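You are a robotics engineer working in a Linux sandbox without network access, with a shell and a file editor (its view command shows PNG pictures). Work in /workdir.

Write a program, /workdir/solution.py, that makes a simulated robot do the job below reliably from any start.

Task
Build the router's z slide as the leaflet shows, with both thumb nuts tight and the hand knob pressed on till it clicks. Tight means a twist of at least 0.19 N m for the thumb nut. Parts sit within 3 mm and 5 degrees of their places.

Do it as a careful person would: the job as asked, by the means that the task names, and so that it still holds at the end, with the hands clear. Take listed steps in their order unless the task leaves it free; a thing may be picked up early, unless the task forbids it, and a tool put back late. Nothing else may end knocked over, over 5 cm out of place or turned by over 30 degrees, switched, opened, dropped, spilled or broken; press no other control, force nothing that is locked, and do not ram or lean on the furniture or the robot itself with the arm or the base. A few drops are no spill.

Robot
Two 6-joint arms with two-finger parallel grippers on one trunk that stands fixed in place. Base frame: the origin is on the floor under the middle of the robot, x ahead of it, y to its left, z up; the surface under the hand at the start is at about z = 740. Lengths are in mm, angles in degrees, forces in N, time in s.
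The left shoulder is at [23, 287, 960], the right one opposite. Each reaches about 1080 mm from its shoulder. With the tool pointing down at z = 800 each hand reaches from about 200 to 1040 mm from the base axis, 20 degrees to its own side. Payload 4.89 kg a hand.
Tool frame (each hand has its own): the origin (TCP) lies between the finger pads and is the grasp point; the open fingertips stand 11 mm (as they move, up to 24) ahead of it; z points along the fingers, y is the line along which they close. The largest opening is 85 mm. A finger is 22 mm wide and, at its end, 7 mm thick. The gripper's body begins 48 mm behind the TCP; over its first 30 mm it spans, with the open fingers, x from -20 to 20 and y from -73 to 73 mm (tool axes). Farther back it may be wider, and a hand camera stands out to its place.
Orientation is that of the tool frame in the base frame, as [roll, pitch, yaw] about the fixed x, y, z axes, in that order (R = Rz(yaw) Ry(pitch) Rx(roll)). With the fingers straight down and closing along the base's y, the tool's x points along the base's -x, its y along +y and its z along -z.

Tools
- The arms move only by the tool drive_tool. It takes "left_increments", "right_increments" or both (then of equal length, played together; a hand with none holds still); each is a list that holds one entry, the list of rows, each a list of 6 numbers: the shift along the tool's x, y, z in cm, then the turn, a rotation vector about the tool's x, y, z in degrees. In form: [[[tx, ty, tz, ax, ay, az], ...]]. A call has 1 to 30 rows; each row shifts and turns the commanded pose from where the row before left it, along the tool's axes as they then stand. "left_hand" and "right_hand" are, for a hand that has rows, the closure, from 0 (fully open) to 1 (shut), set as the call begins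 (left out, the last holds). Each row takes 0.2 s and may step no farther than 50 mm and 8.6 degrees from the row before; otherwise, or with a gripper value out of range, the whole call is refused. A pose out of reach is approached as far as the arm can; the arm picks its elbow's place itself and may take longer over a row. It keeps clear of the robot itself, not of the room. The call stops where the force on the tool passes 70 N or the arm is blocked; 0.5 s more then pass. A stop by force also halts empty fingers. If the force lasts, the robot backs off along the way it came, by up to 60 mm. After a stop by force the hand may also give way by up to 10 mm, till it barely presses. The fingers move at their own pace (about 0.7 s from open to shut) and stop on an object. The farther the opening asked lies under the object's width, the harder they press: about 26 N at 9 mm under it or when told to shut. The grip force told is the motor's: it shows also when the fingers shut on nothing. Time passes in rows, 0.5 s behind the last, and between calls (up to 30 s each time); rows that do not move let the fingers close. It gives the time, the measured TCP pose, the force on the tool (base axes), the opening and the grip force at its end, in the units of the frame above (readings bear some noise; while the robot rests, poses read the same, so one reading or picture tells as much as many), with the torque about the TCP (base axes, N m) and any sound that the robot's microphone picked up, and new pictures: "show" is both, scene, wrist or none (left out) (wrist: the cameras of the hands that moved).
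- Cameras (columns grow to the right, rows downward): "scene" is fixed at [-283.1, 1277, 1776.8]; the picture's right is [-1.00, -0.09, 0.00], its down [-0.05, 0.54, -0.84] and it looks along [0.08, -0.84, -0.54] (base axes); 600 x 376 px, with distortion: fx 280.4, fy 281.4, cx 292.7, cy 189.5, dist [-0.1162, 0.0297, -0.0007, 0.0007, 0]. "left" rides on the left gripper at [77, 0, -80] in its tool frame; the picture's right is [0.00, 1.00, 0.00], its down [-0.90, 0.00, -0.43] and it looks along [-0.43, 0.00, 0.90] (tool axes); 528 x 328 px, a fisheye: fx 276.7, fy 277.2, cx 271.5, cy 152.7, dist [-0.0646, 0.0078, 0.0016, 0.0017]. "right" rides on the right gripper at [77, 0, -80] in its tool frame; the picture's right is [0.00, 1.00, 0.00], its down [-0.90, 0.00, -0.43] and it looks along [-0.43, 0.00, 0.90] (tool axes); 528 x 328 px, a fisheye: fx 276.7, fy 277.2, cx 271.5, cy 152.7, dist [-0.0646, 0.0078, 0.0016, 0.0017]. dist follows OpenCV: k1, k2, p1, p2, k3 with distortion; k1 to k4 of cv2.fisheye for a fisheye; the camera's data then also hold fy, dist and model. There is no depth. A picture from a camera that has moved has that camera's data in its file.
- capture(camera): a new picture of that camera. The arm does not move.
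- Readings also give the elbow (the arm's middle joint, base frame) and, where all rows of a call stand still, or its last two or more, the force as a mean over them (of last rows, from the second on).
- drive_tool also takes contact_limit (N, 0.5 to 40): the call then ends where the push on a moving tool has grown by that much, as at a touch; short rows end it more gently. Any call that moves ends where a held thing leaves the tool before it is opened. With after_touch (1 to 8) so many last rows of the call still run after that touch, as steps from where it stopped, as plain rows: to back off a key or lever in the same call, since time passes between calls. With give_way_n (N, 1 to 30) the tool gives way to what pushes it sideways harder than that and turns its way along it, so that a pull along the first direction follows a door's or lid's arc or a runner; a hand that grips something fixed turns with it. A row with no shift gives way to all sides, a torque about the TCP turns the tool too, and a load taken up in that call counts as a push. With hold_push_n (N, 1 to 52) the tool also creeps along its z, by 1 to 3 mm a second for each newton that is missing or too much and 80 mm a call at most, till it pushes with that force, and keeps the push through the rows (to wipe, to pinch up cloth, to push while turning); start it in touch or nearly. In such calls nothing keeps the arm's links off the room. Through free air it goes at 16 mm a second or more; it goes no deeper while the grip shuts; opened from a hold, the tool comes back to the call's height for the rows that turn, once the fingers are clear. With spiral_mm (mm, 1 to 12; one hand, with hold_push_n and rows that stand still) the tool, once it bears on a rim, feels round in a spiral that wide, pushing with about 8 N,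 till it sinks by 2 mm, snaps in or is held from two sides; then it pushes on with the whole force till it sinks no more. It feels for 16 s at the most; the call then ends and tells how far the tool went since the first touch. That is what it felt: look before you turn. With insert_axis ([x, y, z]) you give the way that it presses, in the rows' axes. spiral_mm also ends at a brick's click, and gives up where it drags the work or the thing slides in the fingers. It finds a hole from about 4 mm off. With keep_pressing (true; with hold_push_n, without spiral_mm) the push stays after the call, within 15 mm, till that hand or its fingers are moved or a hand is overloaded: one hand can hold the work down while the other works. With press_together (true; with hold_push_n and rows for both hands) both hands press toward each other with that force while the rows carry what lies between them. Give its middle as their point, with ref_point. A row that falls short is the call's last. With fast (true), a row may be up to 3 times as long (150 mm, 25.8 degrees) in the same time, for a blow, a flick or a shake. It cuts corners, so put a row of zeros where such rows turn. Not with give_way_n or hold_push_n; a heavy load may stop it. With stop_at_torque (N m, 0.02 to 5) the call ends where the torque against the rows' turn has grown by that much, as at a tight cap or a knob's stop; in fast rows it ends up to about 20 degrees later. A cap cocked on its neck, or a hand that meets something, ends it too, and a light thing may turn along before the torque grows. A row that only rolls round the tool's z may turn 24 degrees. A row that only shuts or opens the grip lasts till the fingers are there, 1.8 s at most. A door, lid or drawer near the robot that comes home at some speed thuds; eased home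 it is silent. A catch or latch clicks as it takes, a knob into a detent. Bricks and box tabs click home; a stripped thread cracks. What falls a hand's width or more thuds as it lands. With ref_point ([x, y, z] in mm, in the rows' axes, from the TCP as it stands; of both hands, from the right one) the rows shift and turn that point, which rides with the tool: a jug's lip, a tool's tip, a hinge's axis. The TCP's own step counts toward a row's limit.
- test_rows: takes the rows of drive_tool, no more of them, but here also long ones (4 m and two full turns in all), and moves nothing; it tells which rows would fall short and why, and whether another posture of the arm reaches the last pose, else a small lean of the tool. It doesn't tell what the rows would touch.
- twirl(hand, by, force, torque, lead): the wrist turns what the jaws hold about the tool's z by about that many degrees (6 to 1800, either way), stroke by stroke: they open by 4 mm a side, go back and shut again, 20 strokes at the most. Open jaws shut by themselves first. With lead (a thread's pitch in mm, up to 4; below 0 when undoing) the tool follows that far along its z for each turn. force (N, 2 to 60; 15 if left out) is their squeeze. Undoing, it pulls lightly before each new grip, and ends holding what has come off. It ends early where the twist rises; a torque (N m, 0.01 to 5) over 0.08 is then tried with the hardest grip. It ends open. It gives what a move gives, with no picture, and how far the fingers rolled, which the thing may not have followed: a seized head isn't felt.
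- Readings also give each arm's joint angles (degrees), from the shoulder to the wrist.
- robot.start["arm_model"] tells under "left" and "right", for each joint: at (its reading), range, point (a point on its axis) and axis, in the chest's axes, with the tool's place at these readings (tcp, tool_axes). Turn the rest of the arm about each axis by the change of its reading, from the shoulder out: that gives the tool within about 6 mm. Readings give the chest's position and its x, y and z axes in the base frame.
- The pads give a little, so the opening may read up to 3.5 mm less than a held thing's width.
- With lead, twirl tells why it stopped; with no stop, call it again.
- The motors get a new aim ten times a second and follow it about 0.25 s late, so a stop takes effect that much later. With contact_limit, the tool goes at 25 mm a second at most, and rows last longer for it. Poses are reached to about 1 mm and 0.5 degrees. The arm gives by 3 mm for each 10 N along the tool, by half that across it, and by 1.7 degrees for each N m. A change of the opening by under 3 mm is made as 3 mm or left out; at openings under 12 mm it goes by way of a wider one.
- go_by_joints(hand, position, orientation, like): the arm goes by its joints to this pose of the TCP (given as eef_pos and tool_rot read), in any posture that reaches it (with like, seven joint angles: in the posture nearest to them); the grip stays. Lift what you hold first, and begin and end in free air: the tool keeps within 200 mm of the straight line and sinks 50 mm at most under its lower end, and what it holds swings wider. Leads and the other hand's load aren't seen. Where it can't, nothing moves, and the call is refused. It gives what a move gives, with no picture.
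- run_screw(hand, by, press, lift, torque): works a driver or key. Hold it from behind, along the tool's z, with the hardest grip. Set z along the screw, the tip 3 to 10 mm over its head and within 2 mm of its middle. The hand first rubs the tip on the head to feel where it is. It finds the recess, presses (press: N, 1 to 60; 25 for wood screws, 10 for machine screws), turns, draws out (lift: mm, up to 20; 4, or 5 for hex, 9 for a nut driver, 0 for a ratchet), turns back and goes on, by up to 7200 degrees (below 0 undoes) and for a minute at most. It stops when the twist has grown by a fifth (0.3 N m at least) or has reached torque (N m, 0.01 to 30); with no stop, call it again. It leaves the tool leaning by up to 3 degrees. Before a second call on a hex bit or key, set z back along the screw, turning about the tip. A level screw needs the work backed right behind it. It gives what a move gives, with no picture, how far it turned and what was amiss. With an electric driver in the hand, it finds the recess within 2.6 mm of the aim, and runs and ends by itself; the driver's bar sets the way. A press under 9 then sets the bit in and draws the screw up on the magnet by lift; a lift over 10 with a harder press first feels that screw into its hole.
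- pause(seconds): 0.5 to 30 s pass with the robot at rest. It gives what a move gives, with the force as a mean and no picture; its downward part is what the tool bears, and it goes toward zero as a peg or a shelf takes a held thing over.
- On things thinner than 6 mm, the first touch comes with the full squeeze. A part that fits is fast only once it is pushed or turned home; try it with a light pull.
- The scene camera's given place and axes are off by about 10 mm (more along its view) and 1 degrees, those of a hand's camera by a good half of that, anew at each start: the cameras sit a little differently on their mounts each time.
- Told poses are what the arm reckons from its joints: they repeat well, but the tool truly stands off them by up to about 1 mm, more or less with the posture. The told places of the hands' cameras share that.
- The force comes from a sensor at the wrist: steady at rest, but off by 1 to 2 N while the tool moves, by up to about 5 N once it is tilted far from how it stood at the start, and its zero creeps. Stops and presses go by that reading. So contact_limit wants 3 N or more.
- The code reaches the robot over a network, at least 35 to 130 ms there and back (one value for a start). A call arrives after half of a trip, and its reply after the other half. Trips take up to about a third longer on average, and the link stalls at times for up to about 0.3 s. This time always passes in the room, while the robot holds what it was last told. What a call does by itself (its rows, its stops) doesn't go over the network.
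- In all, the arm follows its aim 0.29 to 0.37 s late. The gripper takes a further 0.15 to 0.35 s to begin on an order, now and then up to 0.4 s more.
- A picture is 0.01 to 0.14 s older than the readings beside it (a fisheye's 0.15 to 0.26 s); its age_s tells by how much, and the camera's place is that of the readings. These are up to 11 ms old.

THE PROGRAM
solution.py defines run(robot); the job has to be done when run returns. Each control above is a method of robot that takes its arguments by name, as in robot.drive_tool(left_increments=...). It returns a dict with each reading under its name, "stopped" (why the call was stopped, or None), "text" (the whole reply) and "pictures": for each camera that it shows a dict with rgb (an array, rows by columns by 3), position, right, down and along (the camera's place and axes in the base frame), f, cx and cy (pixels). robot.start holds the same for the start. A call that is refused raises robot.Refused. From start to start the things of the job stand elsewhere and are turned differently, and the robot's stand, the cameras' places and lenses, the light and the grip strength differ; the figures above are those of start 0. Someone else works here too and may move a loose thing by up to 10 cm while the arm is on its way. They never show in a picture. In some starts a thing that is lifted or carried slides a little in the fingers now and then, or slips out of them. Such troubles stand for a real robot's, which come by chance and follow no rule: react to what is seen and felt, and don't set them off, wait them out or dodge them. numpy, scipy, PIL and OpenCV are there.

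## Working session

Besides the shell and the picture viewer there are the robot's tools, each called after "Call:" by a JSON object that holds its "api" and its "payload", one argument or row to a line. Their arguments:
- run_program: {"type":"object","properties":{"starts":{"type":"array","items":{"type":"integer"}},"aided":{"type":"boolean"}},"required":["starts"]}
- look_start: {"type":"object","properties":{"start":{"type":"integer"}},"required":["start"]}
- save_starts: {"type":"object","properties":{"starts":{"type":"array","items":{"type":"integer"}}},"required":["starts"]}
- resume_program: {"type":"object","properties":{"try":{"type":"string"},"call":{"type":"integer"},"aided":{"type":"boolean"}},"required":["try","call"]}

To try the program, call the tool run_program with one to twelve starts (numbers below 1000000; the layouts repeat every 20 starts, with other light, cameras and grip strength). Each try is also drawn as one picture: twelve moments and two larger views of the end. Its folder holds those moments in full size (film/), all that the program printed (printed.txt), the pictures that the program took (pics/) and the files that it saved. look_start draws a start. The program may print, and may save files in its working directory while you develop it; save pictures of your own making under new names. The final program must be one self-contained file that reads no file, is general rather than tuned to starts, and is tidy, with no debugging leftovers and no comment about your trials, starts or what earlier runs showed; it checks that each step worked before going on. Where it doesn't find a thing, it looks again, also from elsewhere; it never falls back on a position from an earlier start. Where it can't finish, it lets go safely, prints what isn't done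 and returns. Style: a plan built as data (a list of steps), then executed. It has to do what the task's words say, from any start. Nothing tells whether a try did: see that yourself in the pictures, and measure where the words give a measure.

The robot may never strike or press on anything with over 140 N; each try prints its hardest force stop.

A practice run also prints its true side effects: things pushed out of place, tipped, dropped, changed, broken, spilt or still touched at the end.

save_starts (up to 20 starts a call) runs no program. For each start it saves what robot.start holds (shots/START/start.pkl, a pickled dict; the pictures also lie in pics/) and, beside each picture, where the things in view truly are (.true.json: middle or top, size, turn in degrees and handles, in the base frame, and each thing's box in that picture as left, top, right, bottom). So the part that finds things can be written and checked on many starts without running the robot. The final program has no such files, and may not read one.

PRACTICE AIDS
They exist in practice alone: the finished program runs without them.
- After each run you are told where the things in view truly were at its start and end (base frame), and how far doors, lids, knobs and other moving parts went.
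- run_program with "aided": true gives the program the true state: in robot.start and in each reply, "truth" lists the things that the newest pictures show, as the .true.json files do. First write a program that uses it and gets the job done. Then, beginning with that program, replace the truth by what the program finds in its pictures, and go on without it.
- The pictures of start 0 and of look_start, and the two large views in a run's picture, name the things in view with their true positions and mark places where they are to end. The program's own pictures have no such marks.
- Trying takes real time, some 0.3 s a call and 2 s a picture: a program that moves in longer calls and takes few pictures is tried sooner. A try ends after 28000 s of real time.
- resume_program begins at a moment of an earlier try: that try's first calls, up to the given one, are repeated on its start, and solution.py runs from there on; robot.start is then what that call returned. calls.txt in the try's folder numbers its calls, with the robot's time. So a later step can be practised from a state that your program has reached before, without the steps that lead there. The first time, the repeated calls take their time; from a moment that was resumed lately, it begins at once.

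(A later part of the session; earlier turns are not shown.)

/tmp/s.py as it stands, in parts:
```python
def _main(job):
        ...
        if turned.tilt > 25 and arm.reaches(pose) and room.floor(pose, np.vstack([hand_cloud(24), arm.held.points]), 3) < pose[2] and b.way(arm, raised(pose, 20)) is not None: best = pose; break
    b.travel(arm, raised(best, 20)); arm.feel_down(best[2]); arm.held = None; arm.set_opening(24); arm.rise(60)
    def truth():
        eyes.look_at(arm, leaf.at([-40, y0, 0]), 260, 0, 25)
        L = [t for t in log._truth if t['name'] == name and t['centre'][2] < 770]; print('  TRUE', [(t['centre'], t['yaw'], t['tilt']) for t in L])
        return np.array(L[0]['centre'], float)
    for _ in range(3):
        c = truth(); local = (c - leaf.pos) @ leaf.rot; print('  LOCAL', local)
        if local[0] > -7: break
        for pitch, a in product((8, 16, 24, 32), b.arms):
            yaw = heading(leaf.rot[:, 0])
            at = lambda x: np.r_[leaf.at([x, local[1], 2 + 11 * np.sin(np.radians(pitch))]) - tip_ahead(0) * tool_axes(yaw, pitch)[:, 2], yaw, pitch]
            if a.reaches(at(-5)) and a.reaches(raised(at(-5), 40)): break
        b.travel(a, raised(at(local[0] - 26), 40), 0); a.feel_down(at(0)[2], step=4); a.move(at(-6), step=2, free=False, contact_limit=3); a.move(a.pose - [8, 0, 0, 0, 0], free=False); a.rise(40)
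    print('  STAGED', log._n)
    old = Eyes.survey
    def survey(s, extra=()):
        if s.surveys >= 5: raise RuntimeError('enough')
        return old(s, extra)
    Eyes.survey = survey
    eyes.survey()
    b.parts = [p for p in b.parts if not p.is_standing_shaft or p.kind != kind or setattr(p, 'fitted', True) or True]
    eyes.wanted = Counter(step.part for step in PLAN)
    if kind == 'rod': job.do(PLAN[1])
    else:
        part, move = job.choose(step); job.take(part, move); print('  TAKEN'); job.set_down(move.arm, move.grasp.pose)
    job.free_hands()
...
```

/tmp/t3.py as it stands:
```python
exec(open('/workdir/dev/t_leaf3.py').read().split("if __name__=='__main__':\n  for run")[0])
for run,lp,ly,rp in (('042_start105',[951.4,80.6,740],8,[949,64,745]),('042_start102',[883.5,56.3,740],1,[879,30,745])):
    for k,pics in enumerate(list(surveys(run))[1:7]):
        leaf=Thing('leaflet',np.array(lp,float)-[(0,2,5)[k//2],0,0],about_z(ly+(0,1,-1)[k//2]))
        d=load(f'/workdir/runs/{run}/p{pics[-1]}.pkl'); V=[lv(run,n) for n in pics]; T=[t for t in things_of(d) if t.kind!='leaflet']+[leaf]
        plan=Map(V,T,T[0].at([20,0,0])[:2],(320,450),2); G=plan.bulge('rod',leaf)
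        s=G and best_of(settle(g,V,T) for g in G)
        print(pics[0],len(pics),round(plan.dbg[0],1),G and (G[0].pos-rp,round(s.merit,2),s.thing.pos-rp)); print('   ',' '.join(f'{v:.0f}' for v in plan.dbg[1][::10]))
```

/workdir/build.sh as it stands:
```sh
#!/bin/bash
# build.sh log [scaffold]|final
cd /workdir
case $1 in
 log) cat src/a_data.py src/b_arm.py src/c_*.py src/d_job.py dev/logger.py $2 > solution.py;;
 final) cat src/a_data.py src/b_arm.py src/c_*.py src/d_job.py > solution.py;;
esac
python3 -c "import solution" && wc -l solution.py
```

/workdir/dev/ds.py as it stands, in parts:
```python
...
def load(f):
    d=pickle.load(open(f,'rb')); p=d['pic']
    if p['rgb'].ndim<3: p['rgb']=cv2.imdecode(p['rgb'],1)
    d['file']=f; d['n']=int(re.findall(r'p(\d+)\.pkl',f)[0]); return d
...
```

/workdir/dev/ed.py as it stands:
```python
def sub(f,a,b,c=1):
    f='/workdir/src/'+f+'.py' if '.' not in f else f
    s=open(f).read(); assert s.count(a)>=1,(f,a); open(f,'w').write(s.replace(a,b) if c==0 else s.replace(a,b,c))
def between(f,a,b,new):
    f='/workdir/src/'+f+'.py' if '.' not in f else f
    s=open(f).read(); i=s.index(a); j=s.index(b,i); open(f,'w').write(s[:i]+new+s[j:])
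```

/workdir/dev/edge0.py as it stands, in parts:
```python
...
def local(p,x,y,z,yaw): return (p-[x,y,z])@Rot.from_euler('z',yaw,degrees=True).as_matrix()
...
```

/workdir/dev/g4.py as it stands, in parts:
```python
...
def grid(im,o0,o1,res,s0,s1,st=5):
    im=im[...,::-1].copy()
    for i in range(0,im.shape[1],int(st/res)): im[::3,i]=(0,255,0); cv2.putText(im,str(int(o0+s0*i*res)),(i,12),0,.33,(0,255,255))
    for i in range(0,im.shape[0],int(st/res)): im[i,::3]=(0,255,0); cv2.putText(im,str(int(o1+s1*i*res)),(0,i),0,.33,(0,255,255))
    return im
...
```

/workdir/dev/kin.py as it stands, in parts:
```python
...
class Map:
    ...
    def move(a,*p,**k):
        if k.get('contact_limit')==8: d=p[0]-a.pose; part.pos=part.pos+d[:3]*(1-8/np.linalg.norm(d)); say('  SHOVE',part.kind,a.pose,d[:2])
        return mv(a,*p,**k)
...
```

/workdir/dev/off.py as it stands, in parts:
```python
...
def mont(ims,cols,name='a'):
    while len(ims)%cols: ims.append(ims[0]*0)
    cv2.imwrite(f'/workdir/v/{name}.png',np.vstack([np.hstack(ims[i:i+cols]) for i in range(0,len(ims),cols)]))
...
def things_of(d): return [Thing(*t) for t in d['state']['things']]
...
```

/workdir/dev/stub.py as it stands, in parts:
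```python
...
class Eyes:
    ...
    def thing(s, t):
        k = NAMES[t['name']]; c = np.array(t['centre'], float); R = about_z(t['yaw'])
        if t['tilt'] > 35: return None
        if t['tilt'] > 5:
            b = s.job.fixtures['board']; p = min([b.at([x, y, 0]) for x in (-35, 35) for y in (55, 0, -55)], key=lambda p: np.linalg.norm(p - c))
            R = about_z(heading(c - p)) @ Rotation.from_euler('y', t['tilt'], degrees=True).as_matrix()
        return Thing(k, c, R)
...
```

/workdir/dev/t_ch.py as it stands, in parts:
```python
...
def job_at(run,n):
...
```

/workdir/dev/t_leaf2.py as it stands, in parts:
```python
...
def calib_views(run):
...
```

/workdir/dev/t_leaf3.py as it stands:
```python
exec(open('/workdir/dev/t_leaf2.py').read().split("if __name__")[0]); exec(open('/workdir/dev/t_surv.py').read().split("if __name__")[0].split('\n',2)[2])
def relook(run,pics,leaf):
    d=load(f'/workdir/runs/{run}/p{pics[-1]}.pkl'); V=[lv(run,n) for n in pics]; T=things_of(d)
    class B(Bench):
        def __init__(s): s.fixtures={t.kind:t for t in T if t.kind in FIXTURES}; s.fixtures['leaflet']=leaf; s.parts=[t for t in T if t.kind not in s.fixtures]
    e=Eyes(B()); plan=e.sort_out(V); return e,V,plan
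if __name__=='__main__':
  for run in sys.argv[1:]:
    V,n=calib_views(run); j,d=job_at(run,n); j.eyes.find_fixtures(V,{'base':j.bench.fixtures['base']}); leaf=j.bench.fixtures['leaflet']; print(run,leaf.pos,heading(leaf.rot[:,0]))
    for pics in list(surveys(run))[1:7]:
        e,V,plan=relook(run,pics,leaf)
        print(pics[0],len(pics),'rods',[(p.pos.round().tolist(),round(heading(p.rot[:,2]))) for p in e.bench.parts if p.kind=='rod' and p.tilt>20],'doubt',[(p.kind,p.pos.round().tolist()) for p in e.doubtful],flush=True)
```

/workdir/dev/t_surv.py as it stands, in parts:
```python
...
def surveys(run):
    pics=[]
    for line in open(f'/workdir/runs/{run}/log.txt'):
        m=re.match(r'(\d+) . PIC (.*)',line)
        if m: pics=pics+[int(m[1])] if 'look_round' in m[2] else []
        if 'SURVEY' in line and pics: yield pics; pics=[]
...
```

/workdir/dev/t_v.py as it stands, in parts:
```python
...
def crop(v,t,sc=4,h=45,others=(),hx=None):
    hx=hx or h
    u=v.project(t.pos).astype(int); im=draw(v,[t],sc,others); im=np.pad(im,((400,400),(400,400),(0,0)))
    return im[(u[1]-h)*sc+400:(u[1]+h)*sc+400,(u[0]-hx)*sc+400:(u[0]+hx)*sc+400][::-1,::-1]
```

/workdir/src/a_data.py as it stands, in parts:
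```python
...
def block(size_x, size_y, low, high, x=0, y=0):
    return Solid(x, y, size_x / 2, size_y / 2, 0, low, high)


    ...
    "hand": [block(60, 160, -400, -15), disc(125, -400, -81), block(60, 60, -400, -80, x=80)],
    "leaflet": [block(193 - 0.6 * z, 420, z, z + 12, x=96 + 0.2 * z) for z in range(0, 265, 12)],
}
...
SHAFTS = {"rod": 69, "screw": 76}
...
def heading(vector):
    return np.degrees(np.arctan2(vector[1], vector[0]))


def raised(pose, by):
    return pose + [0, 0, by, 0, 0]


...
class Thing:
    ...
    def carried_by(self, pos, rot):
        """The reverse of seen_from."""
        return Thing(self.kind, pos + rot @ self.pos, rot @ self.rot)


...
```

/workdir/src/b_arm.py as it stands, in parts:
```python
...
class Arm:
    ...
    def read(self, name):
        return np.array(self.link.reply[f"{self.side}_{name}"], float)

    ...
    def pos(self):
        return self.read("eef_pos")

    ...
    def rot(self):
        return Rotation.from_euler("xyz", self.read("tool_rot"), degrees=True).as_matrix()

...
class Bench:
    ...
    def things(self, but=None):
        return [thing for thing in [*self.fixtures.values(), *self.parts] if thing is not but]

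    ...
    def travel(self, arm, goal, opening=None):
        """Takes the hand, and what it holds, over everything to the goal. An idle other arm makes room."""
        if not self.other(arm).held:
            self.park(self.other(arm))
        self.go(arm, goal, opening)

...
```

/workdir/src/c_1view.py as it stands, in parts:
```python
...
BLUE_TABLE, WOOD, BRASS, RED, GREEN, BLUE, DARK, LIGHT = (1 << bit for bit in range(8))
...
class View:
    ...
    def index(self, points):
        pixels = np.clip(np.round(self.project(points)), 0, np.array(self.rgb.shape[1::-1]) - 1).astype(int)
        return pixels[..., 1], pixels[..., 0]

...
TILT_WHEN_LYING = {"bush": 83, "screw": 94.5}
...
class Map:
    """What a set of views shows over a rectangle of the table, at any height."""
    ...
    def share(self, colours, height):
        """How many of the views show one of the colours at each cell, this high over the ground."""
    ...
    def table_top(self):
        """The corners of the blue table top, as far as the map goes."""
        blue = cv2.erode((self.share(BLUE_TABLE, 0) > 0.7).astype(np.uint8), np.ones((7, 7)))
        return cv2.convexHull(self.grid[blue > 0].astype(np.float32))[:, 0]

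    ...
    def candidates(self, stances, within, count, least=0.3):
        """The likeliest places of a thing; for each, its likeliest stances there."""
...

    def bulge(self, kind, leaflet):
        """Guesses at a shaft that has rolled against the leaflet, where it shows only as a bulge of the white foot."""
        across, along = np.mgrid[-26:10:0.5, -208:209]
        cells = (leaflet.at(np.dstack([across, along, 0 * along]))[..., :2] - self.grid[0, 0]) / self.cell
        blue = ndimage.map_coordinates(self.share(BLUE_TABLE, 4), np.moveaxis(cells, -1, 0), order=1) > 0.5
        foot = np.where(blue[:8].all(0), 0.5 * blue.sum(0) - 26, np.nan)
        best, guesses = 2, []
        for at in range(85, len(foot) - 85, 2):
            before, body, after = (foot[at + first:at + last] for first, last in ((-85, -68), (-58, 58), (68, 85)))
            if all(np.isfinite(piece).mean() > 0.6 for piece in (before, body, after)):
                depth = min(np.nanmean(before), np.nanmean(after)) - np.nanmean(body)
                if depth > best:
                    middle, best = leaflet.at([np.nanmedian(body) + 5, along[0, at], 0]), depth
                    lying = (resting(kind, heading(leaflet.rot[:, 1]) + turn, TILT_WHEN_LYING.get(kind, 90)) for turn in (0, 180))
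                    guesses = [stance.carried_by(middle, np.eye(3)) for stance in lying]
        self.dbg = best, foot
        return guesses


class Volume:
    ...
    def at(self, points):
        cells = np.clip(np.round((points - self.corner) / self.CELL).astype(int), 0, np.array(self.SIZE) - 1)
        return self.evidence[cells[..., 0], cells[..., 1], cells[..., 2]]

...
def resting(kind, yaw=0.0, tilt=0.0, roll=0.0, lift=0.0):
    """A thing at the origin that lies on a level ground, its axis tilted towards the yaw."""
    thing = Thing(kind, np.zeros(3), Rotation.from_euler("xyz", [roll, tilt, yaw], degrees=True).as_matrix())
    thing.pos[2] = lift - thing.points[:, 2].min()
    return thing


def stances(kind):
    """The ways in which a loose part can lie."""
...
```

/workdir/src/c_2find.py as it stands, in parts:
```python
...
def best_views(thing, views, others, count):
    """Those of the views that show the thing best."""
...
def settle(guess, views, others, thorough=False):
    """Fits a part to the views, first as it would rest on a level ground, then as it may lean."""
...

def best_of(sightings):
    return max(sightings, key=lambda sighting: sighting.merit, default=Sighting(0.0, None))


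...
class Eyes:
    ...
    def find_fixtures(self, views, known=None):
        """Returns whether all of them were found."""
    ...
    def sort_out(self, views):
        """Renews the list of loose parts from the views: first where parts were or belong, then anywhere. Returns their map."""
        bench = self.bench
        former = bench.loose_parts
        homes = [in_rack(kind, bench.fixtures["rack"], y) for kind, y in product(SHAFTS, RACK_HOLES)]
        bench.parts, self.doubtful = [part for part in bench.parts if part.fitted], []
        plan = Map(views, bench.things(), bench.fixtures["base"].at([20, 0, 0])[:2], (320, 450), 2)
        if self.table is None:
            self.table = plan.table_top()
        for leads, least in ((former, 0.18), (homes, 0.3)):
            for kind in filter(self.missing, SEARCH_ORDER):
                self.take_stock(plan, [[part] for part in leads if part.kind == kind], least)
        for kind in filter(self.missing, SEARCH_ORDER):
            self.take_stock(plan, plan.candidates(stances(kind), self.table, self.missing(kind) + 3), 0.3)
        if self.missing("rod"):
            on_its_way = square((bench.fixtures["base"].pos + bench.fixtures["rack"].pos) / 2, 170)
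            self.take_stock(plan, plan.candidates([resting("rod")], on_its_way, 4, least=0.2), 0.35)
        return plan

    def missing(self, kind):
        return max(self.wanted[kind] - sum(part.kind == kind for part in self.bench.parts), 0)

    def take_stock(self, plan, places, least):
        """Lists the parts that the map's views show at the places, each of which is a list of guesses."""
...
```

```bash
cd /workdir/dev; cat > /tmp/t4.py <<'E'
exec(open('/workdir/dev/t_leaf3.py').read().split("if __name__=='__main__':\n  for run")[0])
for run in sys.argv[1:]:
    try:
        V,n=calib_views(run); j,d=job_at(run,n); j.eyes.find_fixtures(V,{'base':j.bench.fixtures['base']}); leaf=j.bench.fixtures['leaflet']
    except Exception as e: print(run,e); continue
    out=[]
    S=[p for p in list(surveys(run))[1:] if len(p)>6][:3]
    for pics in [None]+S:
        if pics: d=load(f'/workdir/runs/{run}/p{pics[-1]}.pkl'); V=[lv(run,n) for n in pics]
        else: V=[v for k,v in enumerate(V) if k%7<4]
        T=[t for t in things_of(d) if t.kind!='leaflet']+[leaf]
        plan=Map(V,T,T[0].at([20,0,0])[:2],(320,450),2); G=plan.bulge('rod',leaf)
        s=G and best_of(settle(g,V,T) for g in G)
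        table=plan.table_top(); C=sum(plan.candidates(stances('rod'),table,4),[]); C=[c for c in C if ((c.pos-leaf.pos)@leaf.rot)[0]>-20]
        out.append(f"{plan.dbg[0]:.1f}"+(f"(m{s.merit:.2f})" if s else '')+''.join(f" C{settle(c,V,T).merit:.2f}" for c in C))
    print(run,' | '.join(out),flush=True)
E
export OMP_NUM_THREADS=1; (python3 /tmp/t4.py 037_start10{0..9} $(cd ../runs; ls -d 039_* | head -5) > /tmp/a.txt 2>&1 &  python3 /tmp/t4.py 038_start11{0..9} $(cd ../runs; ls -d 039_* | tail -5) > /tmp/b.txt 2>&1; wait); cat /tmp/a.txt /tmp/b.txt
```

```text
037_start100 2.0 | 2.0
037_start101 2.0
037_start102 2.0
037_start103 2.0 | 3.9(m0.70)
037_start104 2.0
037_start105 2.0 | 2.0
037_start106 2.0
037_start107 2.0
037_start108 2.0
037_start109 2.0 | 2.0
039_start120 2.2(m0.53) | 2.0 | 2.0 | 2.0
039_start123 2.0 | 2.0 | 2.0 | 2.0
039_start126 2.0 | 2.0 | 2.0 | 2.0
039_start130 2.0 | 2.0 | 2.0 C0.52 | 2.0
039_start132 2.0 | 2.0 | 3.5(m0.62) | 2.0
038_start110 2.0
038_start111 2.0
038_start112 2.0 | 2.0 | 4.0(m0.47)
038_start113 2.0
038_start114 2.0 | 2.0 | 2.0
038_start115 2.0
038_start116 2.0
038_start117 2.0
038_start118 4.0(m0.30) | 2.0
038_start119 2.0
039_start123 2.0 | 2.0 | 2.0 | 2.0
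039_start126 2.0 | 2.0 | 2.0 | 2.0
039_start130 2.0 | 2.0 | 2.0 C0.52 | 2.0
039_start132 2.0 | 2.0 | 3.5(m0.62) | 2.0
039_start135 2.0 | 2.0 | 2.0 | 2.0
```

```bash
cd /workdir/dev; cat > /tmp/t5.py <<'E'
exec(open('/workdir/dev/t_leaf3.py').read().split("if __name__=='__main__':\n  for run")[0])
ims=[]
for run,k in (('039_start130',1),('039_start132',1),('037_start103',0),('038_start112',1)):
    V,n=calib_views(run); j,d=job_at(run,n); j.eyes.find_fixtures(V,{'base':j.bench.fixtures['base']}); leaf=j.bench.fixtures['leaflet']
    pics=[p for p in list(surveys(run))[1:] if len(p)>6][k]
    d=load(f'/workdir/runs/{run}/p{pics[-1]}.pkl'); V=[lv(run,n) for n in pics]
    T=[t for t in things_of(d) if t.kind!='leaflet']+[leaf]
    plan=Map(V,T,T[0].at([20,0,0])[:2],(320,450),2); G=plan.bulge('rod',leaf)
    if not G: G=[c for c in sum(plan.candidates(stances('rod'),plan.table_top(),4),[]) if ((c.pos-leaf.pos)@leaf.rot)[0]>-20]
    s=best_of(settle(g,V,T) for g in G); print(run,((s.thing.pos-leaf.pos)@leaf.rot),' '.join(f'{v:.0f}' for v in plan.dbg[1][::10]))
    ims+=[crop(w,s.thing,2,80,T,100) for w in best_views(s.thing,V,T,2)]
mont(ims,4)
E
OMP_NUM_THREADS=1 python3 /tmp/t5.py
```

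```text
039_start130 [ -4.41 -25.96   5.  ] nan nan -0 -0 -0 -2 -1 -0 0 0 0 -0 0 -0 0 0 1 nan nan 0 1 2 1 1 2 1 1 1 1 0 1 -0 0 1 0 0 0 1 0 0 0 0
039_start132 [  3.97 -45.55   7.78] 3 3 3 2 2 4 2 1 0 -1 -2 -2 -2 -4 -3 -4 -5 -4 -6 -4 -4 -4 -4 1 0 -1 -0 -2 -0 -1 -1 -1 -1 -0 -2 -1 -2 -2 -2 -2 -2 -2
037_start103 [ 4.49 50.57  5.  ] 2 1 1 1 2 2 2 2 2 1 2 2 0 0 1 0 0 2 0 0 -6 -8 -6 -7 -6 -6 -6 -5 -4 -4 -4 -4 -2 -2 -2 -2 -2 -2 -3 -2 -2 -3
038_start112 [  4.47 -55.39   7.04] 5 4 3 2 2 2 2 0 0 -1 -2 -2 -2 -4 -4 -6 -5 -4 -5 -4 -4 -4 0 1 0 0 2 0 -0 0 1 0 1 -0 0 -0 0 -0 0 -1 -0 0
```

View /workdir/v/a.png

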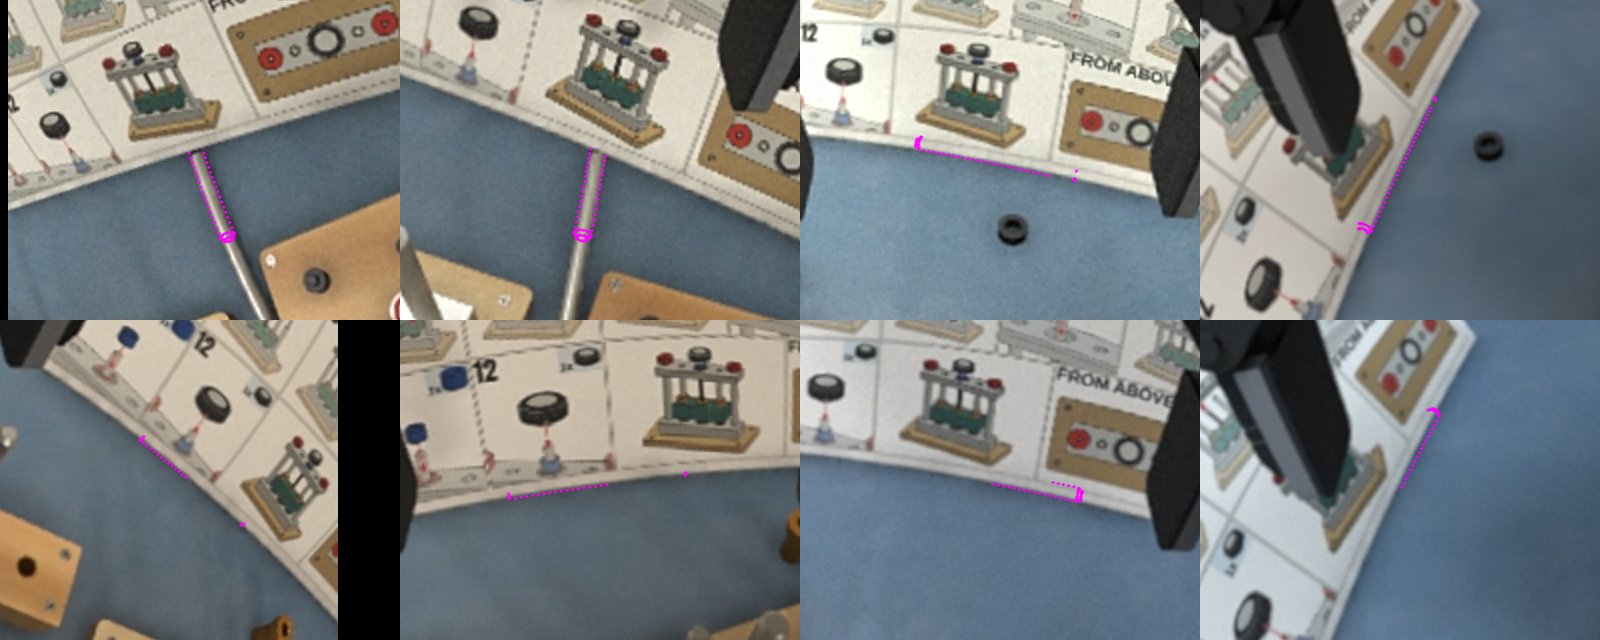

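```bash
cd /workdir; PYTHONPATH=dev python3 - <<'E'
from ed import *
sub('c_1view','self.share(BLUE_TABLE, 4), np.moveaxis','self.share(BLUE_TABLE, 0), np.moveaxis')
sub('c_1view','best, guesses = 2, []','best, guesses = 1, []')
E
cd dev; export OMP_NUM_THREADS=1; python3 /tmp/t3.py | grep -A1 "^[0-9]* 8" | grep -v "^--"; (python3 /tmp/t4.py 037_start10{0..9} 039_start120 039_start123 > /tmp/a.txt 2>&1 &  python3 /tmp/t4.py 038_start11{0..9} 039_start126 039_start13{0,2,5} > /tmp/b.txt 2>&1; wait); cat /tmp/a.txt /tmp/b.txt | grep "m"
```

```text
78 8 1.3 (array([-8.94, 36.21,  0.  ]), np.float64(0.5), array([-4.47, 39.97,  0.  ]))
    -3 -6 -6 -6 -7 -8 -8 -8 -10 -10 -10 -12 -10 -13 -12 -12 -13 -14 -14 -14 -14 -14 -14 -13 -14 -12 -13 -14 -14 -13 -12 -12 -14 -14 -12 -10 -9 -8 -8 -6 -6 -4
116 8 3.7 (array([  9.37, -94.36,   0.  ]), np.float64(0.09), array([  9.57, -96.47,  -0.  ]))
    -2 -5 -6 -6 -8 -9 -10 -12 -12 -12 -14 -15 -14 -16 -15 -16 -10 -8 -10 -10 -10 -10 -10 -10 -9 -10 -10 -10 -9 -10 -8 -10 -8 -7 -8 -8 -6 -7 -5 -4 -4 -2
154 8 1.5 (array([-13.02,  72.75,   0.  ]), np.float64(0.49), array([-6.84, 76.33,  0.01]))
    -2 -3 -4 -5 -6 -4 -6 -7 -7 -8 -6 -7 -6 -9 -8 -8 -7 -8 -8 -8 -8 -8 -8 -8 -7 -8 -9 -12 -12 -11 -12 -10 -8 -6 -7 -6 -5 -6 -4 -5 -4 -2
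79 8 1.9 (array([-5.73, 39.12,  0.  ]), np.float64(0.29), array([-2.56, 38.31, -0.  ]))
    -2 -4 -5 -7 -7 -8 -8 -8 -10 -10 -10 -10 -12 -13 -13 -13 -14 -14 -14 -14 -16 -14 -16 -16 -16 -14 -15 -15 -14 -13 -14 -12 -12 -12 nan -10 -8 -8 -6 -6 -4 -4
124 8 1 []
    -3 -4 -5 -5 -6 -8 -8 -8 -8 -10 -10 -10 -11 -10 -12 -10 -12 -12 -10 -11 -10 -10 -10 -11 -11 -10 -10 -10 -10 -9 -9 -8 -8 nan nan -7 -6 -6 -6 -4 -4 -3
179 8 1.1 (array([-4.5, 29.3,  0. ]), np.float64(0.36), array([ 0.18, 30.05, -0.  ]))
    -3 -3 -4 -5 -5 -5 -6 -7 -6 -7 -7 -7 -7 -7 -9 -9 -7 -9 -9 -9 -9 -9 -9 -9 -8 -9 -8 -9 -9 -7 -9 nan nan nan nan -6 -5 -5 -5 -3 -3 -3
037_start100 1.0 | 1.1(m0.00)
037_start103 1.0 | 3.7(m0.01)
037_start105 2.3(m0.00) | 1.0
037_start106 1.5(m0.03)
037_start109 1.6(m0.00) | 1.0(m0.00)
039_start120 4.4(m0.02) | 1.1(m0.01) | 1.6(m0.03) | 1.9(m0.51)
039_start123 1.0 | 3.3(m0.04) | 1.0 | 1.0
038_start110 1.2(m0.09)
038_start111 1.3(m0.00)
038_start112 1.2(m0.00) | 1.2(m0.00) | 3.7(m0.00)
038_start114 1.3(m0.00) | 1.0 | 4.4(m0.00)
038_start116 2.6(m0.01)
038_start118 5.0(m0.04) | 1.0
038_start119 1.1(m0.01)
039_start126 1.6(m0.06) | 1.0 | 3.3(m0.03) | 1.0
039_start130 1.0 | 2.0(m0.04) | 1.0 C0.52 | 1.0
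039_start132 1.0 | 1.4(m0.00) | 3.4(m0.01) | 1.1(m0.00)
039_start135 1.0 | 1.3(m0.02) | 1.0 | 1.0
```

```bash
cd /workdir/dev; sed -i 's/plan=Map(V,T,T\[0\].at(\[20,0,0\])\[:2\],(320,450),2); G=/plan=Map(V,T[:-1],leaf.pos[:2],(160,220),2); G=/' /tmp/t3.py /tmp/t4.py; sed -i '/table=plan.table_top/d; s/+.."".join(f" C.*//' /tmp/t4.py; python3 - <<'E'
s=open('/tmp/t4.py').read(); s=s.replace('''+''.join(f" C{settle(c,V,T).merit:.2f}" for c in C))''',')'); open('/tmp/t4.py','w').write(s)
E
export OMP_NUM_THREADS=1; python3 /tmp/t3.py; (python3 /tmp/t4.py 037_start10{0..9} 039_start120 039_start123 > /tmp/a.txt 2>&1 &  python3 /tmp/t4.py 038_start11{0..9} 039_start126 039_start13{0,2,5} > /tmp/b.txt 2>&1; wait); cat /tmp/a.txt /tmp/b.txt | grep "m"
```

```text
78 8 6.5 (array([ 4.05, -2.35,  0.  ]), np.float64(0.7), array([1.04, 0.86, 0.  ]))
    2 1 -0 0 0 0 0 0 1 0 0 0 0 -3 -6 -6 -6 -6 -6 -6 -6 -7 -6 -6 -6 -4 1 2 2 2 2 2 2 2 2 3 4 2 1 3 2 2
96 6 7.1 (array([2.72, 3.52, 0.  ]), np.float64(0.72), array([0.1 , 1.48, 0.  ]))
    3 2 1 0 0 0 0 0 -0 0 0 0 1 -2 -8 -6 -6 -6 -7 -6 -8 -6 -7 -7 -6 -6 2 2 2 2 2 2 3 2 3 3 2 2 2 2 4 3
116 8 6.3 (array([2.75, 1.78, 0.  ]), np.float64(0.72), array([-1.54,  1.31,  3.09]))
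    -1 -2 -2 -0 -0 0 0 0 0 0 1 2 2 -2 -5 -6 -6 -6 -6 -6 -5 -4 -4 -4 -4 -4 4 5 4 4 4 6 6 6 6 6 6 8 8 8 8 8
134 6 6.0 (array([ 4.8 , -8.01,  0.  ]), np.float64(0.56), array([ 0.65, -7.78,  1.67]))
    0 -0 0 -0 -0 0 0 0 2 1 2 2 2 -2 -5 -5 -5 -4 -4 -5 -4 -6 -4 -4 0 -0 6 7 6 6 6 7 7 6 8 8 7 8 8 8 8 8
154 8 6.8 (array([ 1.23, 10.02,  0.  ]), np.float64(0.7), array([0.76, 2.66, 0.  ]))
    10 9 8 8 9 9 9 8 8 8 8 8 7 3 -0 -2 -0 -2 -2 -3 -3 -3 -2 -3 -2 -2 4 5 6 5 4 6 5 5 4 4 4 5 4 4 4 4
172 6 6.8 (array([2.95, 4.18, 0.  ]), np.float64(0.65), array([0.77, 2.12, 0.  ]))
    10 8 9 9 8 8 10 8 8 9 8 8 8 4 0 0 -0 -2 -0 -0 -0 -2 -1 -2 -1 -2 6 6 6 6 6 6 6 5 8 6 8 5 4 6 4 4
79 8 6.5 (array([3.19, 1.27, 0.  ]), np.float64(0.6), array([ 0.78, -0.32, -0.01]))
    2 2 2 2 2 2 0 2 1 2 1 1 -4 -6 -6 -6 -6 -7 -8 -7 -7 -8 -6 -6 -6 0 0 0 0 0 1 0 -1 -0 -0 -0 0 0 0 -0 0 -0
97 6 7.6 (array([3.37, 5.28, 0.  ]), np.float64(0.67), array([-0.67,  0.26,  2.47]))
    2 3 2 1 0 2 1 2 1 2 2 1 -0 -6 -6 -6 -6 -5 -7 -6 -6 -8 -7 -8 -7 0 2 2 2 2 1 1 0 0 1 -1 nan nan 0 0 -2 0
124 8 7.1 (array([2.87, 1.3 , 0.  ]), np.float64(0.75), array([-0.8 ,  0.53,  2.62]))
    2 1 0 0 0 1 0 0 2 2 2 2 -0 -6 -6 -5 -6 -4 -5 -5 -6 -6 -6 -6 -5 2 3 4 4 4 2 3 3 nan nan 4 4 4 5 6 6 5
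142 6 6.7 (array([ 3.44, -0.68,  0.  ]), np.float64(0.65), array([-0.24,  0.17,  1.81]))
    2 2 1 1 1 2 2 2 2 2 2 2 -2 -5 -5 -6 -4 -4 -6 -6 -5 -5 -4 -5 -4 2 3 4 4 3 4 4 nan nan nan nan nan 6 4 5 4 6
179 8 5.8 (array([2.5, 3.3, 0. ]), np.float64(0.69), array([0.79, 1.78, 0.01]))
    10 10 9 10 9 9 9 9 8 8 8 7 6 -0 -1 -1 -2 -2 -2 -2 -2 -3 -2 -4 -2 3 3 3 5 3 3 nan 2 nan 3 2 1 1 2 1 1 1
197 6 3.9 (array([ 4. , -8.7,  0. ]), np.float64(0.5), array([ 1.11, -6.9 ,  0.  ]))
    10 10 10 10 10 10 10 10 10 9 8 9 5 0 -0 -0 0 -0 -1 -1 -1 -2 -2 -2 -2 4 nan nan nan nan nan nan nan nan nan nan nan 4 2 2 2 2
```

```bash
cd /workdir; PYTHONPATH=dev python3 - <<'E'
from ed import *
s=open('src/c_1view.py').read(); a=s.index('\n    def bulge('); b=s.index('        return guesses\n',a)+len('        return guesses\n'); open('src/c_1view.py','w').write(s[:a]+s[b:])
sub('c_2find','''def best_of(sightings):''','''def by_the_leaflet(kind, views, leaflet, others):
    """Guesses at a shaft that has rolled against the leaflet, where it shows only as a bulge of the white foot."""
    plan, (across, along) = Map(views, others, leaflet.pos[:2], (200, 300), 2), np.mgrid[-26:10:0.5, -290:291]
    cells = (leaflet.at(np.dstack([across, along, 0 * along]))[..., :2] - plan.grid[0, 0]) / plan.cell
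    blue = ndimage.map_coordinates(plan.share(BLUE_TABLE, 0), np.moveaxis(cells, -1, 0), order=1) > 0.5
    foot = np.where(blue[:8].all(0), 0.5 * blue.sum(0) - 26, np.nan)
    deepest, middle = 3, None
    for at in range(85, len(foot) - 85, 2):
        before, body, after = (foot[at + first:at + last] for first, last in ((-85, -68), (-58, 58), (68, 85)))
        if all(np.isfinite(piece).mean() > 0.6 for piece in (before, body, after)):
            depth = min(np.nanmean(before), np.nanmean(after)) - np.nanmean(body)
            if depth > deepest:
                deepest, middle = depth, leaflet.at([np.nanmedian(body) + 2.5, along[0, at], 0])
    lying = [resting(kind, heading(leaflet.rot[:, 1]) + turn, TILT_WHEN_LYING.get(kind, 90)) for turn in (0, 180)]
    return [stance.carried_by(middle, np.eye(3)) for stance in lying if middle is not None]


def best_of(sightings):''')
sub('c_2find','''on_its_way, 4, least=0.2), 0.35)
''','''on_its_way, 4, least=0.2), 0.35)
        for kind in filter(self.missing, SHAFTS):
            leaflet = bench.fixtures["leaflet"]
            self.take_stock(plan, [by_the_leaflet(kind, views, leaflet, bench.things(but=leaflet))], 0.3)
''')
sub('a_data','''[block(193 - 0.6 * z, 420, z, z + 12, x=96 + 0.2 * z) for z in range(0, 265, 12)],''','''[block(193 - 0.6 * z, 420 / len(ys), z, z + 12, 96 + 0.2 * z, y) for z in range(0, 265, 12)
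                for ys in [(-168, -84, 0, 84, 168) if z < 36 else (0,)] for y in ys],''')
s=open('dev/s_leaf.py').read()
s=s.replace("        b.travel(a, raised(at(local[0]","        else: print('  CANNOT STAGE'); return\n        b.travel(a, raised(at(local[0]").replace("a.move(at(-6), step=2","a.move(at(-8), step=2").replace("local[0] > -7","local[0] > -5")
s=s.replace("    b.parts = [p for p in b.parts if not p.is_standing_shaft or p.kind != kind or setattr(p, 'fitted', True) or True]\n","    for p in b.parts: p.fitted = p.kind == kind and p.is_standing_shaft\n")
open('dev/s_leaf.py','w').write(s)
E
(cat dev/s_leaf.py; echo "_KIND, _Y = 'rod', 50") > /tmp/s.py; ./build.sh log /tmp/s.py
```

```text
2153 solution.py
```

Call:
{"api": "run_program", "payload": {
  "starts": [105,102,106],
  "aided": true
}}

```text
start 105: the program ran to its end; ended at 160 s after 66 calls; force stops 0; side effects: none; picture: runs/043_start105/film.png
truly, at the start (base frame, mm): ball bearing middle [730.0, -160.0, 760.0], turned -90.0 degrees; guide rod middle [795.0, 270.0, 809.0], turned -90.0 degrees; rubber buffer middle [885.0, -75.0, 745.0], turned 5.0 degrees; flanged bush middle [632.0, -165.0, 750.0], turned -108.0 degrees; ball bearing middle [778.0, -192.0, 752.0], turned -99.0 degrees; guide rod middle [795.0, 160.0, 809.0], turned -90.0 degrees; rubber buffer middle [706.0, -345.0, 745.0], turned 102.0 degrees; flanged bush middle [838.0, -75.0, 757.0], turned -135.0 degrees; carriage middle [597.0, 193.0, 754.0], turned -82.0 degrees; lead screw middle [795.0, 215.0, 816.0], turned -90.0 degrees; top bridge middle [616.0, 22.0, 747.0], turned 179.0 degrees; spacer middle [613.0, -132.0, 745.0], turned 70.0 degrees; thumb nut middle [674.0, 112.0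, 748.0], turned 11.0 degrees; thumb nut middle [539.0, -72.0, 748.0], turned -86.0 degrees; hand knob middle [709.0, 176.0, 750.0], turned -32.0 degrees
truly, at the end (base frame, mm): ball bearing middle [730.0, -160.0, 760.0], turned -90.0 degrees; guide rod middle [795.0, 270.0, 809.0], turned -90.0 degrees; rubber buffer middle [885.0, -75.0, 745.0], turned 5.0 degrees; flanged bush middle [632.0, -165.0, 750.0], turned -108.0 degrees; ball bearing middle [778.0, -192.0, 752.0], turned -99.0 degrees; guide rod middle [901.0, 61.0, 745.0], turned 8.0 degrees; rubber buffer middle [706.0, -345.0, 745.0], turned 102.0 degrees; flanged bush middle [838.0, -75.0, 757.0], turned -135.0 degrees; carriage middle [597.0, 193.0, 754.0], turned -82.0 degrees; lead screw middle [795.0, 215.0, 816.0], turned -90.0 degrees; top bridge middle [616.0, 22.0, 747.0], turned 179.0 degrees; spacer middle [613.0, -132.0, 745.0], turned 70.0 degrees; thumb nut middle [674.0, 112.0, 748.0], turned 11.0 degrees; thumb nut middle [539.0, -72.0, 748.0], turned -86.0 degrees; hand knob middle [709.0, 176.0, 750.0], turned -32.0 degrees; slide leaflet middle [1041.0, 92.0, 873.0], turned -83.0 degrees
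truly, parts that move: flat box right lid wing turns from 90 (shut) to 0 (open) degrees: 0 at the start, 0 to 0 on the way, 0 at the end; flat box lid flap turns from 90 (shut) to 0 (open) degrees: 0 at the start, 0 to 0 on the way, 0 at the end

start 102: the program ran to its end; ended at 766 s after 310 calls; force stops 0; side effects: none; picture: runs/043_start102/film.png
truly, at the start (base frame, mm): ball bearing middle [692.0, -210.0, 754.0], turned -80.0 degrees; guide rod middle [745.0, 270.0, 809.0], turned -90.0 degrees; rubber buffer middle [900.0, -281.0, 745.0], turned 44.0 degrees; flanged bush middle [785.0, -322.0, 757.0], turned -3.0 degrees; ball bearing middle [720.0, -155.0, 752.0], turned -91.0 degrees; guide rod middle [745.0, 160.0, 809.0], turned -90.0 degrees; rubber buffer middle [755.0, -73.0, 745.0], turned -89.0 degrees; flanged bush middle [781.0, -19.0, 757.0], turned -153.0 degrees; carriage middle [520.0, -30.0, 754.0], turned 169.0 degrees; lead screw middle [745.0, 215.0, 816.0], turned -90.0 degrees; top bridge middle [824.0, 124.0, 747.0], turned 89.0 degrees; spacer middle [614.0, -86.0, 745.0], turned -109.0 degrees; thumb nut middle [655.0, 112.0, 748.0], turned -126.0 degrees; thumb nut middle [820.0, -159.0, 748.0], turned 164.0 degrees; hand knob middle [528.0, -316.0, 750.0], turned 72.0 degrees
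truly, at the end (base frame, mm): ball bearing middle [692.0, -210.0, 754.0], turned -80.0 degrees; guide rod middle [745.0, 270.0, 809.0], turned -90.0 degrees; rubber buffer middle [900.0, -281.0, 745.0], turned 44.0 degrees; flanged bush middle [785.0, -322.0, 757.0], turned -3.0 degrees; ball bearing middle [720.0, -155.0, 752.0], turned -91.0 degrees; guide rod middle [887.0, 31.0, 745.0], turned 2.0 degrees; rubber buffer middle [755.0, -73.0, 745.0], turned -89.0 degrees; flanged bush middle [781.0, -19.0, 757.0], turned -153.0 degrees; carriage middle [520.0, -30.0, 754.0], turned 169.0 degrees; lead screw middle [745.0, 215.0, 816.0], turned -90.0 degrees; top bridge middle [824.0, 124.0, 747.0], turned 89.0 degrees; spacer middle [614.0, -86.0, 745.0], turned -109.0 degrees; thumb nut middle [655.0, 112.0, 748.0], turned -126.0 degrees; thumb nut middle [820.0, -159.0, 748.0], turned 164.0 degrees; hand knob middle [528.0, -316.0, 750.0], turned 72.0 degrees; slide leaflet middle [987.0, 58.0, 873.0], turned -88.0 degrees
truly, parts that move: flat box right lid wing turns from 90 (shut) to 0 (open) degrees: 0 at the start, 0 to 0 on the way, 0 at the end; flat box lid flap turns from 90 (shut) to 0 (open) degrees: 0 at the start, 0 to 0 on the way, 0 at the end
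y", line 2143, in survey
    if s.surveys >= 5: raise RuntimeError('enough')
                       ^^^^^^^^^^^^^^^^^^^^^^^^^^^^
RuntimeError: enough

start 106: the program ran to its end; ended at 755 s after 331 calls; force stops 0; side effects: none; picture: runs/043_start106/film.png
truly, at the start (base frame, mm): ball bearing middle [593.0, -106.0, 752.0], turned -85.0 degrees; guide rod middle [645.0, 370.0, 809.0], turned -90.0 degrees; rubber buffer middle [481.0, 185.0, 745.0], turned 121.0 degrees; flanged bush middle [485.0, -190.0, 757.0], turned -150.0 degrees; ball bearing middle [640.0, -60.0, 760.0], turned -90.0 degrees; guide rod middle [645.0, 260.0, 809.0], turned -90.0 degrees; rubber buffer middle [705.0, 191.0, 745.0], turned -148.0 degrees; flanged bush middle [442.0, -13.0, 757.0], turned -132.0 degrees; carriage middle [691.0, 85.0, 754.0], turned -139.0 degrees; lead screw middle [645.0, 315.0, 816.0], turned -90.0 degrees; top bridge middle [556.0, 447.0, 747.0], turned 166.0 degrees; spacer middle [697.0, -46.0, 745.0], turned 37.0 degrees; thumb nut middle [481.0, -242.0, 748.0], turned -167.0 degrees; thumb nut middle [621.0, -236.0, 748.0], turned -32.0 degrees; hand knob middle [442.0, 50.0, 750.0], turned -79.0 degrees; slide leaflet middle [858.0, 195.0, 873.0], turned -92.0 degrees
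truly, at the end (base frame, mm): ball bearing middle [593.0, -106.0, 752.0], turned -85.0 degrees; guide rod middle [645.0, 370.0, 809.0], turned -90.0 degrees; rubber buffer middle [481.0, 185.0, 745.0], turned 121.0 degrees; flanged bush middle [485.0, -190.0, 757.0], turned -150.0 degrees; ball bearing middle [640.0, -60.0, 760.0], turned -90.0 degrees; guide rod middle [595.0, 66.0, 817.0], turned 34.0 degrees; rubber buffer middle [754.0, 187.0, 745.0], turned -162.0 degrees; flanged bush middle [442.0, -13.0, 757.0], turned -132.0 degrees; carriage middle [405.0, -121.0, 754.0], turned -180.0 degrees; lead screw middle [645.0, 315.0, 816.0], turned -90.0 degrees; top bridge middle [556.0, 447.0, 747.0], turned 166.0 degrees; spacer middle [697.0, -46.0, 745.0], turned 37.0 degrees; thumb nut middle [481.0, -242.0, 748.0], turned -167.0 degrees; thumb nut middle [621.0, -236.0, 748.0], turned -32.0 degrees; hand knob middle [442.0, 50.0, 750.0], turned -79.0 degrees; motor terminal middle [570.0, -649.0, 761.0], turned -90.0 degrees
truly, parts that move: flat box lid flap turns from 90 (shut) to 0 (open) degrees: 0 at the start, 0 to 0 on the way, 0 at the end; flat box right lid wing turns from 90 (shut) to 0 (open) degrees: 0 at the start, 0 to 0 on the way, 0 at the end
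```

```bash
cd /workdir; for s in 105 102 106; do echo == $s; grep -v "^[0-9]" runs/043_start$s/log.txt | grep -v "^ *File\|^    " | sed -n '7,$p' | cut -c1-120 | head -32; done; sed -n '/LOCAL/,/STAGED/p' runs/043_start102/log.txt | grep "contact" | cut -c1-220
```

```text
== 105
  TRUE [([901.0, 61.0, 745.0], 8.0, 90)]
  LOCAL [-45.3 -13.6   5. ]
  CANNOT STAGE
== 102
  TRUE [([835.0, 31.0, 755.0], 3.0, 80)]
  LOCAL [-43.9 -23.7  15. ]
  TRUE [([887.0, 31.0, 745.0], 2.0, 90)]
  LOCAL [  8.1 -24.6   5. ]
  STAGED 76
  ok SURVEY 14 parts: screw[744,214,816]T0 carriage[519,-30,754]T0 bridge[824,124,747]T0 rod[744,269,809]T0 knob[528,-31
  MISSING 1
  ok SURVEY 14 parts: screw[744,214,816]T0 carriage[519,-31,754]T0 bridge[824,124,747]T0 rod[745,269,809]T0 knob[528,-31
  MISSING 1
STEP first guide rod
  EXAM 0.12 rod [744.3 159.5 809. ] T0/0 err [  -0.7 -110.5    0. ]
  ok SURVEY 14 parts: screw[744,215,816]T0 carriage[519,-30,754]T0 bridge[824,124,747]T0 knob[528,-316,750]T0 bush[785,-
  MISSING 1
  ok SURVEY 14 parts: screw[745,214,816]T0 carriage[519,-31,754]T0 bridge[824,124,747]T0 knob[528,-316,750]T0 bush[785,-
  MISSING 1
  EXAM 0.13 rod [745.4 158.8 809. ] T0/0 err [   0.4 -111.2   -0. ]
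  ok SURVEY 14 parts: screw[745,214,816]T0 carriage[519,-30,754]T0 bridge[824,124,747]T0 knob[529,-316,750]T0 bush[785,-
  MISSING 1
  ok SURVEY 14 parts: screw[744,214,816]T0 carriage[519,-30,754]T0 bridge[824,124,747]T0 knob[529,-316,750]T0 bush[785,-
  MISSING 1
  EXAM 0.12 rod [744.6 159.9 809. ] T0/0 err [  -0.4 -110.1   -0. ]
  EXAM 0.22 rod [724.4 192.1 835. ] T0/0 err [-20.6 -77.9  26. ]
  ok SURVEY 14 parts: screw[745,214,816]T0 carriage[519,-30,754]T0 bridge[824,124,747]T0 knob[528,-316,750]T0 bush[785,-
  MISSING 1
  ok SURVEY 14 parts: screw[745,214,816]T0 carriage[519,-30,754]T0 bridge[824,123,747]T0 knob[528,-316,750]T0 bush[785,-
  MISSING 1
  EXAM 0.09 rod [696.4 -35.5 767.4] T41/90 err [-190.6  -66.5   22.4]
  ok SURVEY 14 parts: screw[744,214,816]T0 carriage[519,-30,754]T0 bridge[824,124,747]T0 knob[528,-316,750]T0 bush[780,-
  MISSING 1
  ok SURVEY 14 parts: screw[744,214,816]T0 carriage[519,-30,754]T0 bridge[824,124,747]T0 knob[528,-316,750]T0 bush[781,-
  MISSING 1
first guide rod: no rod was found that a hand can take
== 106
  TRUE [([698.0, 191.0, 755.0], -16.0, 90)]
  LOCAL [-60.2 -10.8  15. ]
  TRUE [([727.0, 188.0, 755.0], -21.0, 90)]
  LOCAL [-31.1 -12.7  15. ]
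  TRUE [([734.0, 187.0, 755.0], -23.0, 90)]
  LOCAL [-24.1 -13.5  15. ]
  STAGED 90
  ok SURVEY 13 parts: screw[644,314,816]T0 carriage[691,84,754]T0 bridge[555,446,747]T0 rod[645,369,809]T0 knob[442,50,7
  MISSING 2
  ok SURVEY 13 parts: screw[644,314,816]T0 carriage[691,84,754]T0 bridge[555,446,747]T0 rod[644,369,809]T0 knob[442,50,7
  MISSING 2
STEP first guide rod
  ok EXAM 0.61 rod [748.  184.5 755.6] T90/90 err [-1.  -0.5  0.6]
  NO MOVE
  EXAM 0.05 rod [642.9 259.3 809. ] T0/0 err [  -2.1 -110.7   -0. ]
  EXAM 0.21 rod [736.4 141.8 756.5] T83/90 err [-12.6 -43.2   1.5]
  EXAM 0.08 rod [715.9 321.1 801. ] T0/0 err [ 70.9 -48.9  -8. ]
  EXAM 0.23 rod [731.7 154.6 800.5] T24/90 err [-17.3 -30.4  45.5]
  EXAM 0.03 rod [739.9 153.6 754.5] T91/90 err [ -9.1 -31.4  -0.5]
  EXAM 0.08 rod [728.1 135.4 797.2] T20/90 err [-20.9 -49.6  42.2]
  NO MOVE
  NO MOVE
  SHOVE rod calls 0
  ok EXAM 0.68 carriage [690.7  83.6 753.9] T0/0 err [-1.3 -0.4 -0.1]
  MOVE left pick [693  86 780  40  -8] a 0 w 36 place [ 407 -120  780    0   -8] cost 10
  ok CONF q 0.75 shift [ 0.3 -0.1 -0. ] carriage [691.   83.5 753.9] T0/0 err [-1.  -0.5 -0.1]
  ok EXAM 0.64 rod [747.8 184.6 755.6] T90/90 err [-1.2 -0.4  0.6]
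  NO MOVE
  NO MOVE
  SHOVE rod calls 5
  ok SURVEY 15 parts: screw[644,314,816]T0 carriage[405,-121,754]T0 bridge[555,446,747]T0 knob[442,50,750]T0 bush[485,-1
  ok EXAM 0.64 rod [685.2 222.9 747.2] T90/90 err [-0.8 -1.1  2.2]
69 l drive contact_limit=6.0 d=[5.7,-0.1,39.5] n=11 -> t=168.6 p=[805.7,30.8,766.0] r=[179.9,7.9,-179.0] f=[0.0,-0.4,0.8] w=0.0 g=27.5 [rod [835,31,755] 3/80] 
70 l drive contact_limit=3 d=[-55.3,0.0,7.8] n=29 -> t=175.2 p=[862.2,31.6,765.8] r=[179.9,7.9,-179.0] f=[0.1,-0.1,0.6] w=0.0 g=27.3 [rod [881,31,745] 1/90] 
71 l drive contact_limit=3 d=[-5.9,-0.0,0.8] n=4 -> t=176.7 p=[868.1,31.4,765.8] r=[179.9,7.9,-179.0] f=[0.1,-0.3,0.3] w=0.0 g=27.1 [rod [887,31,745] 2/90] 
```

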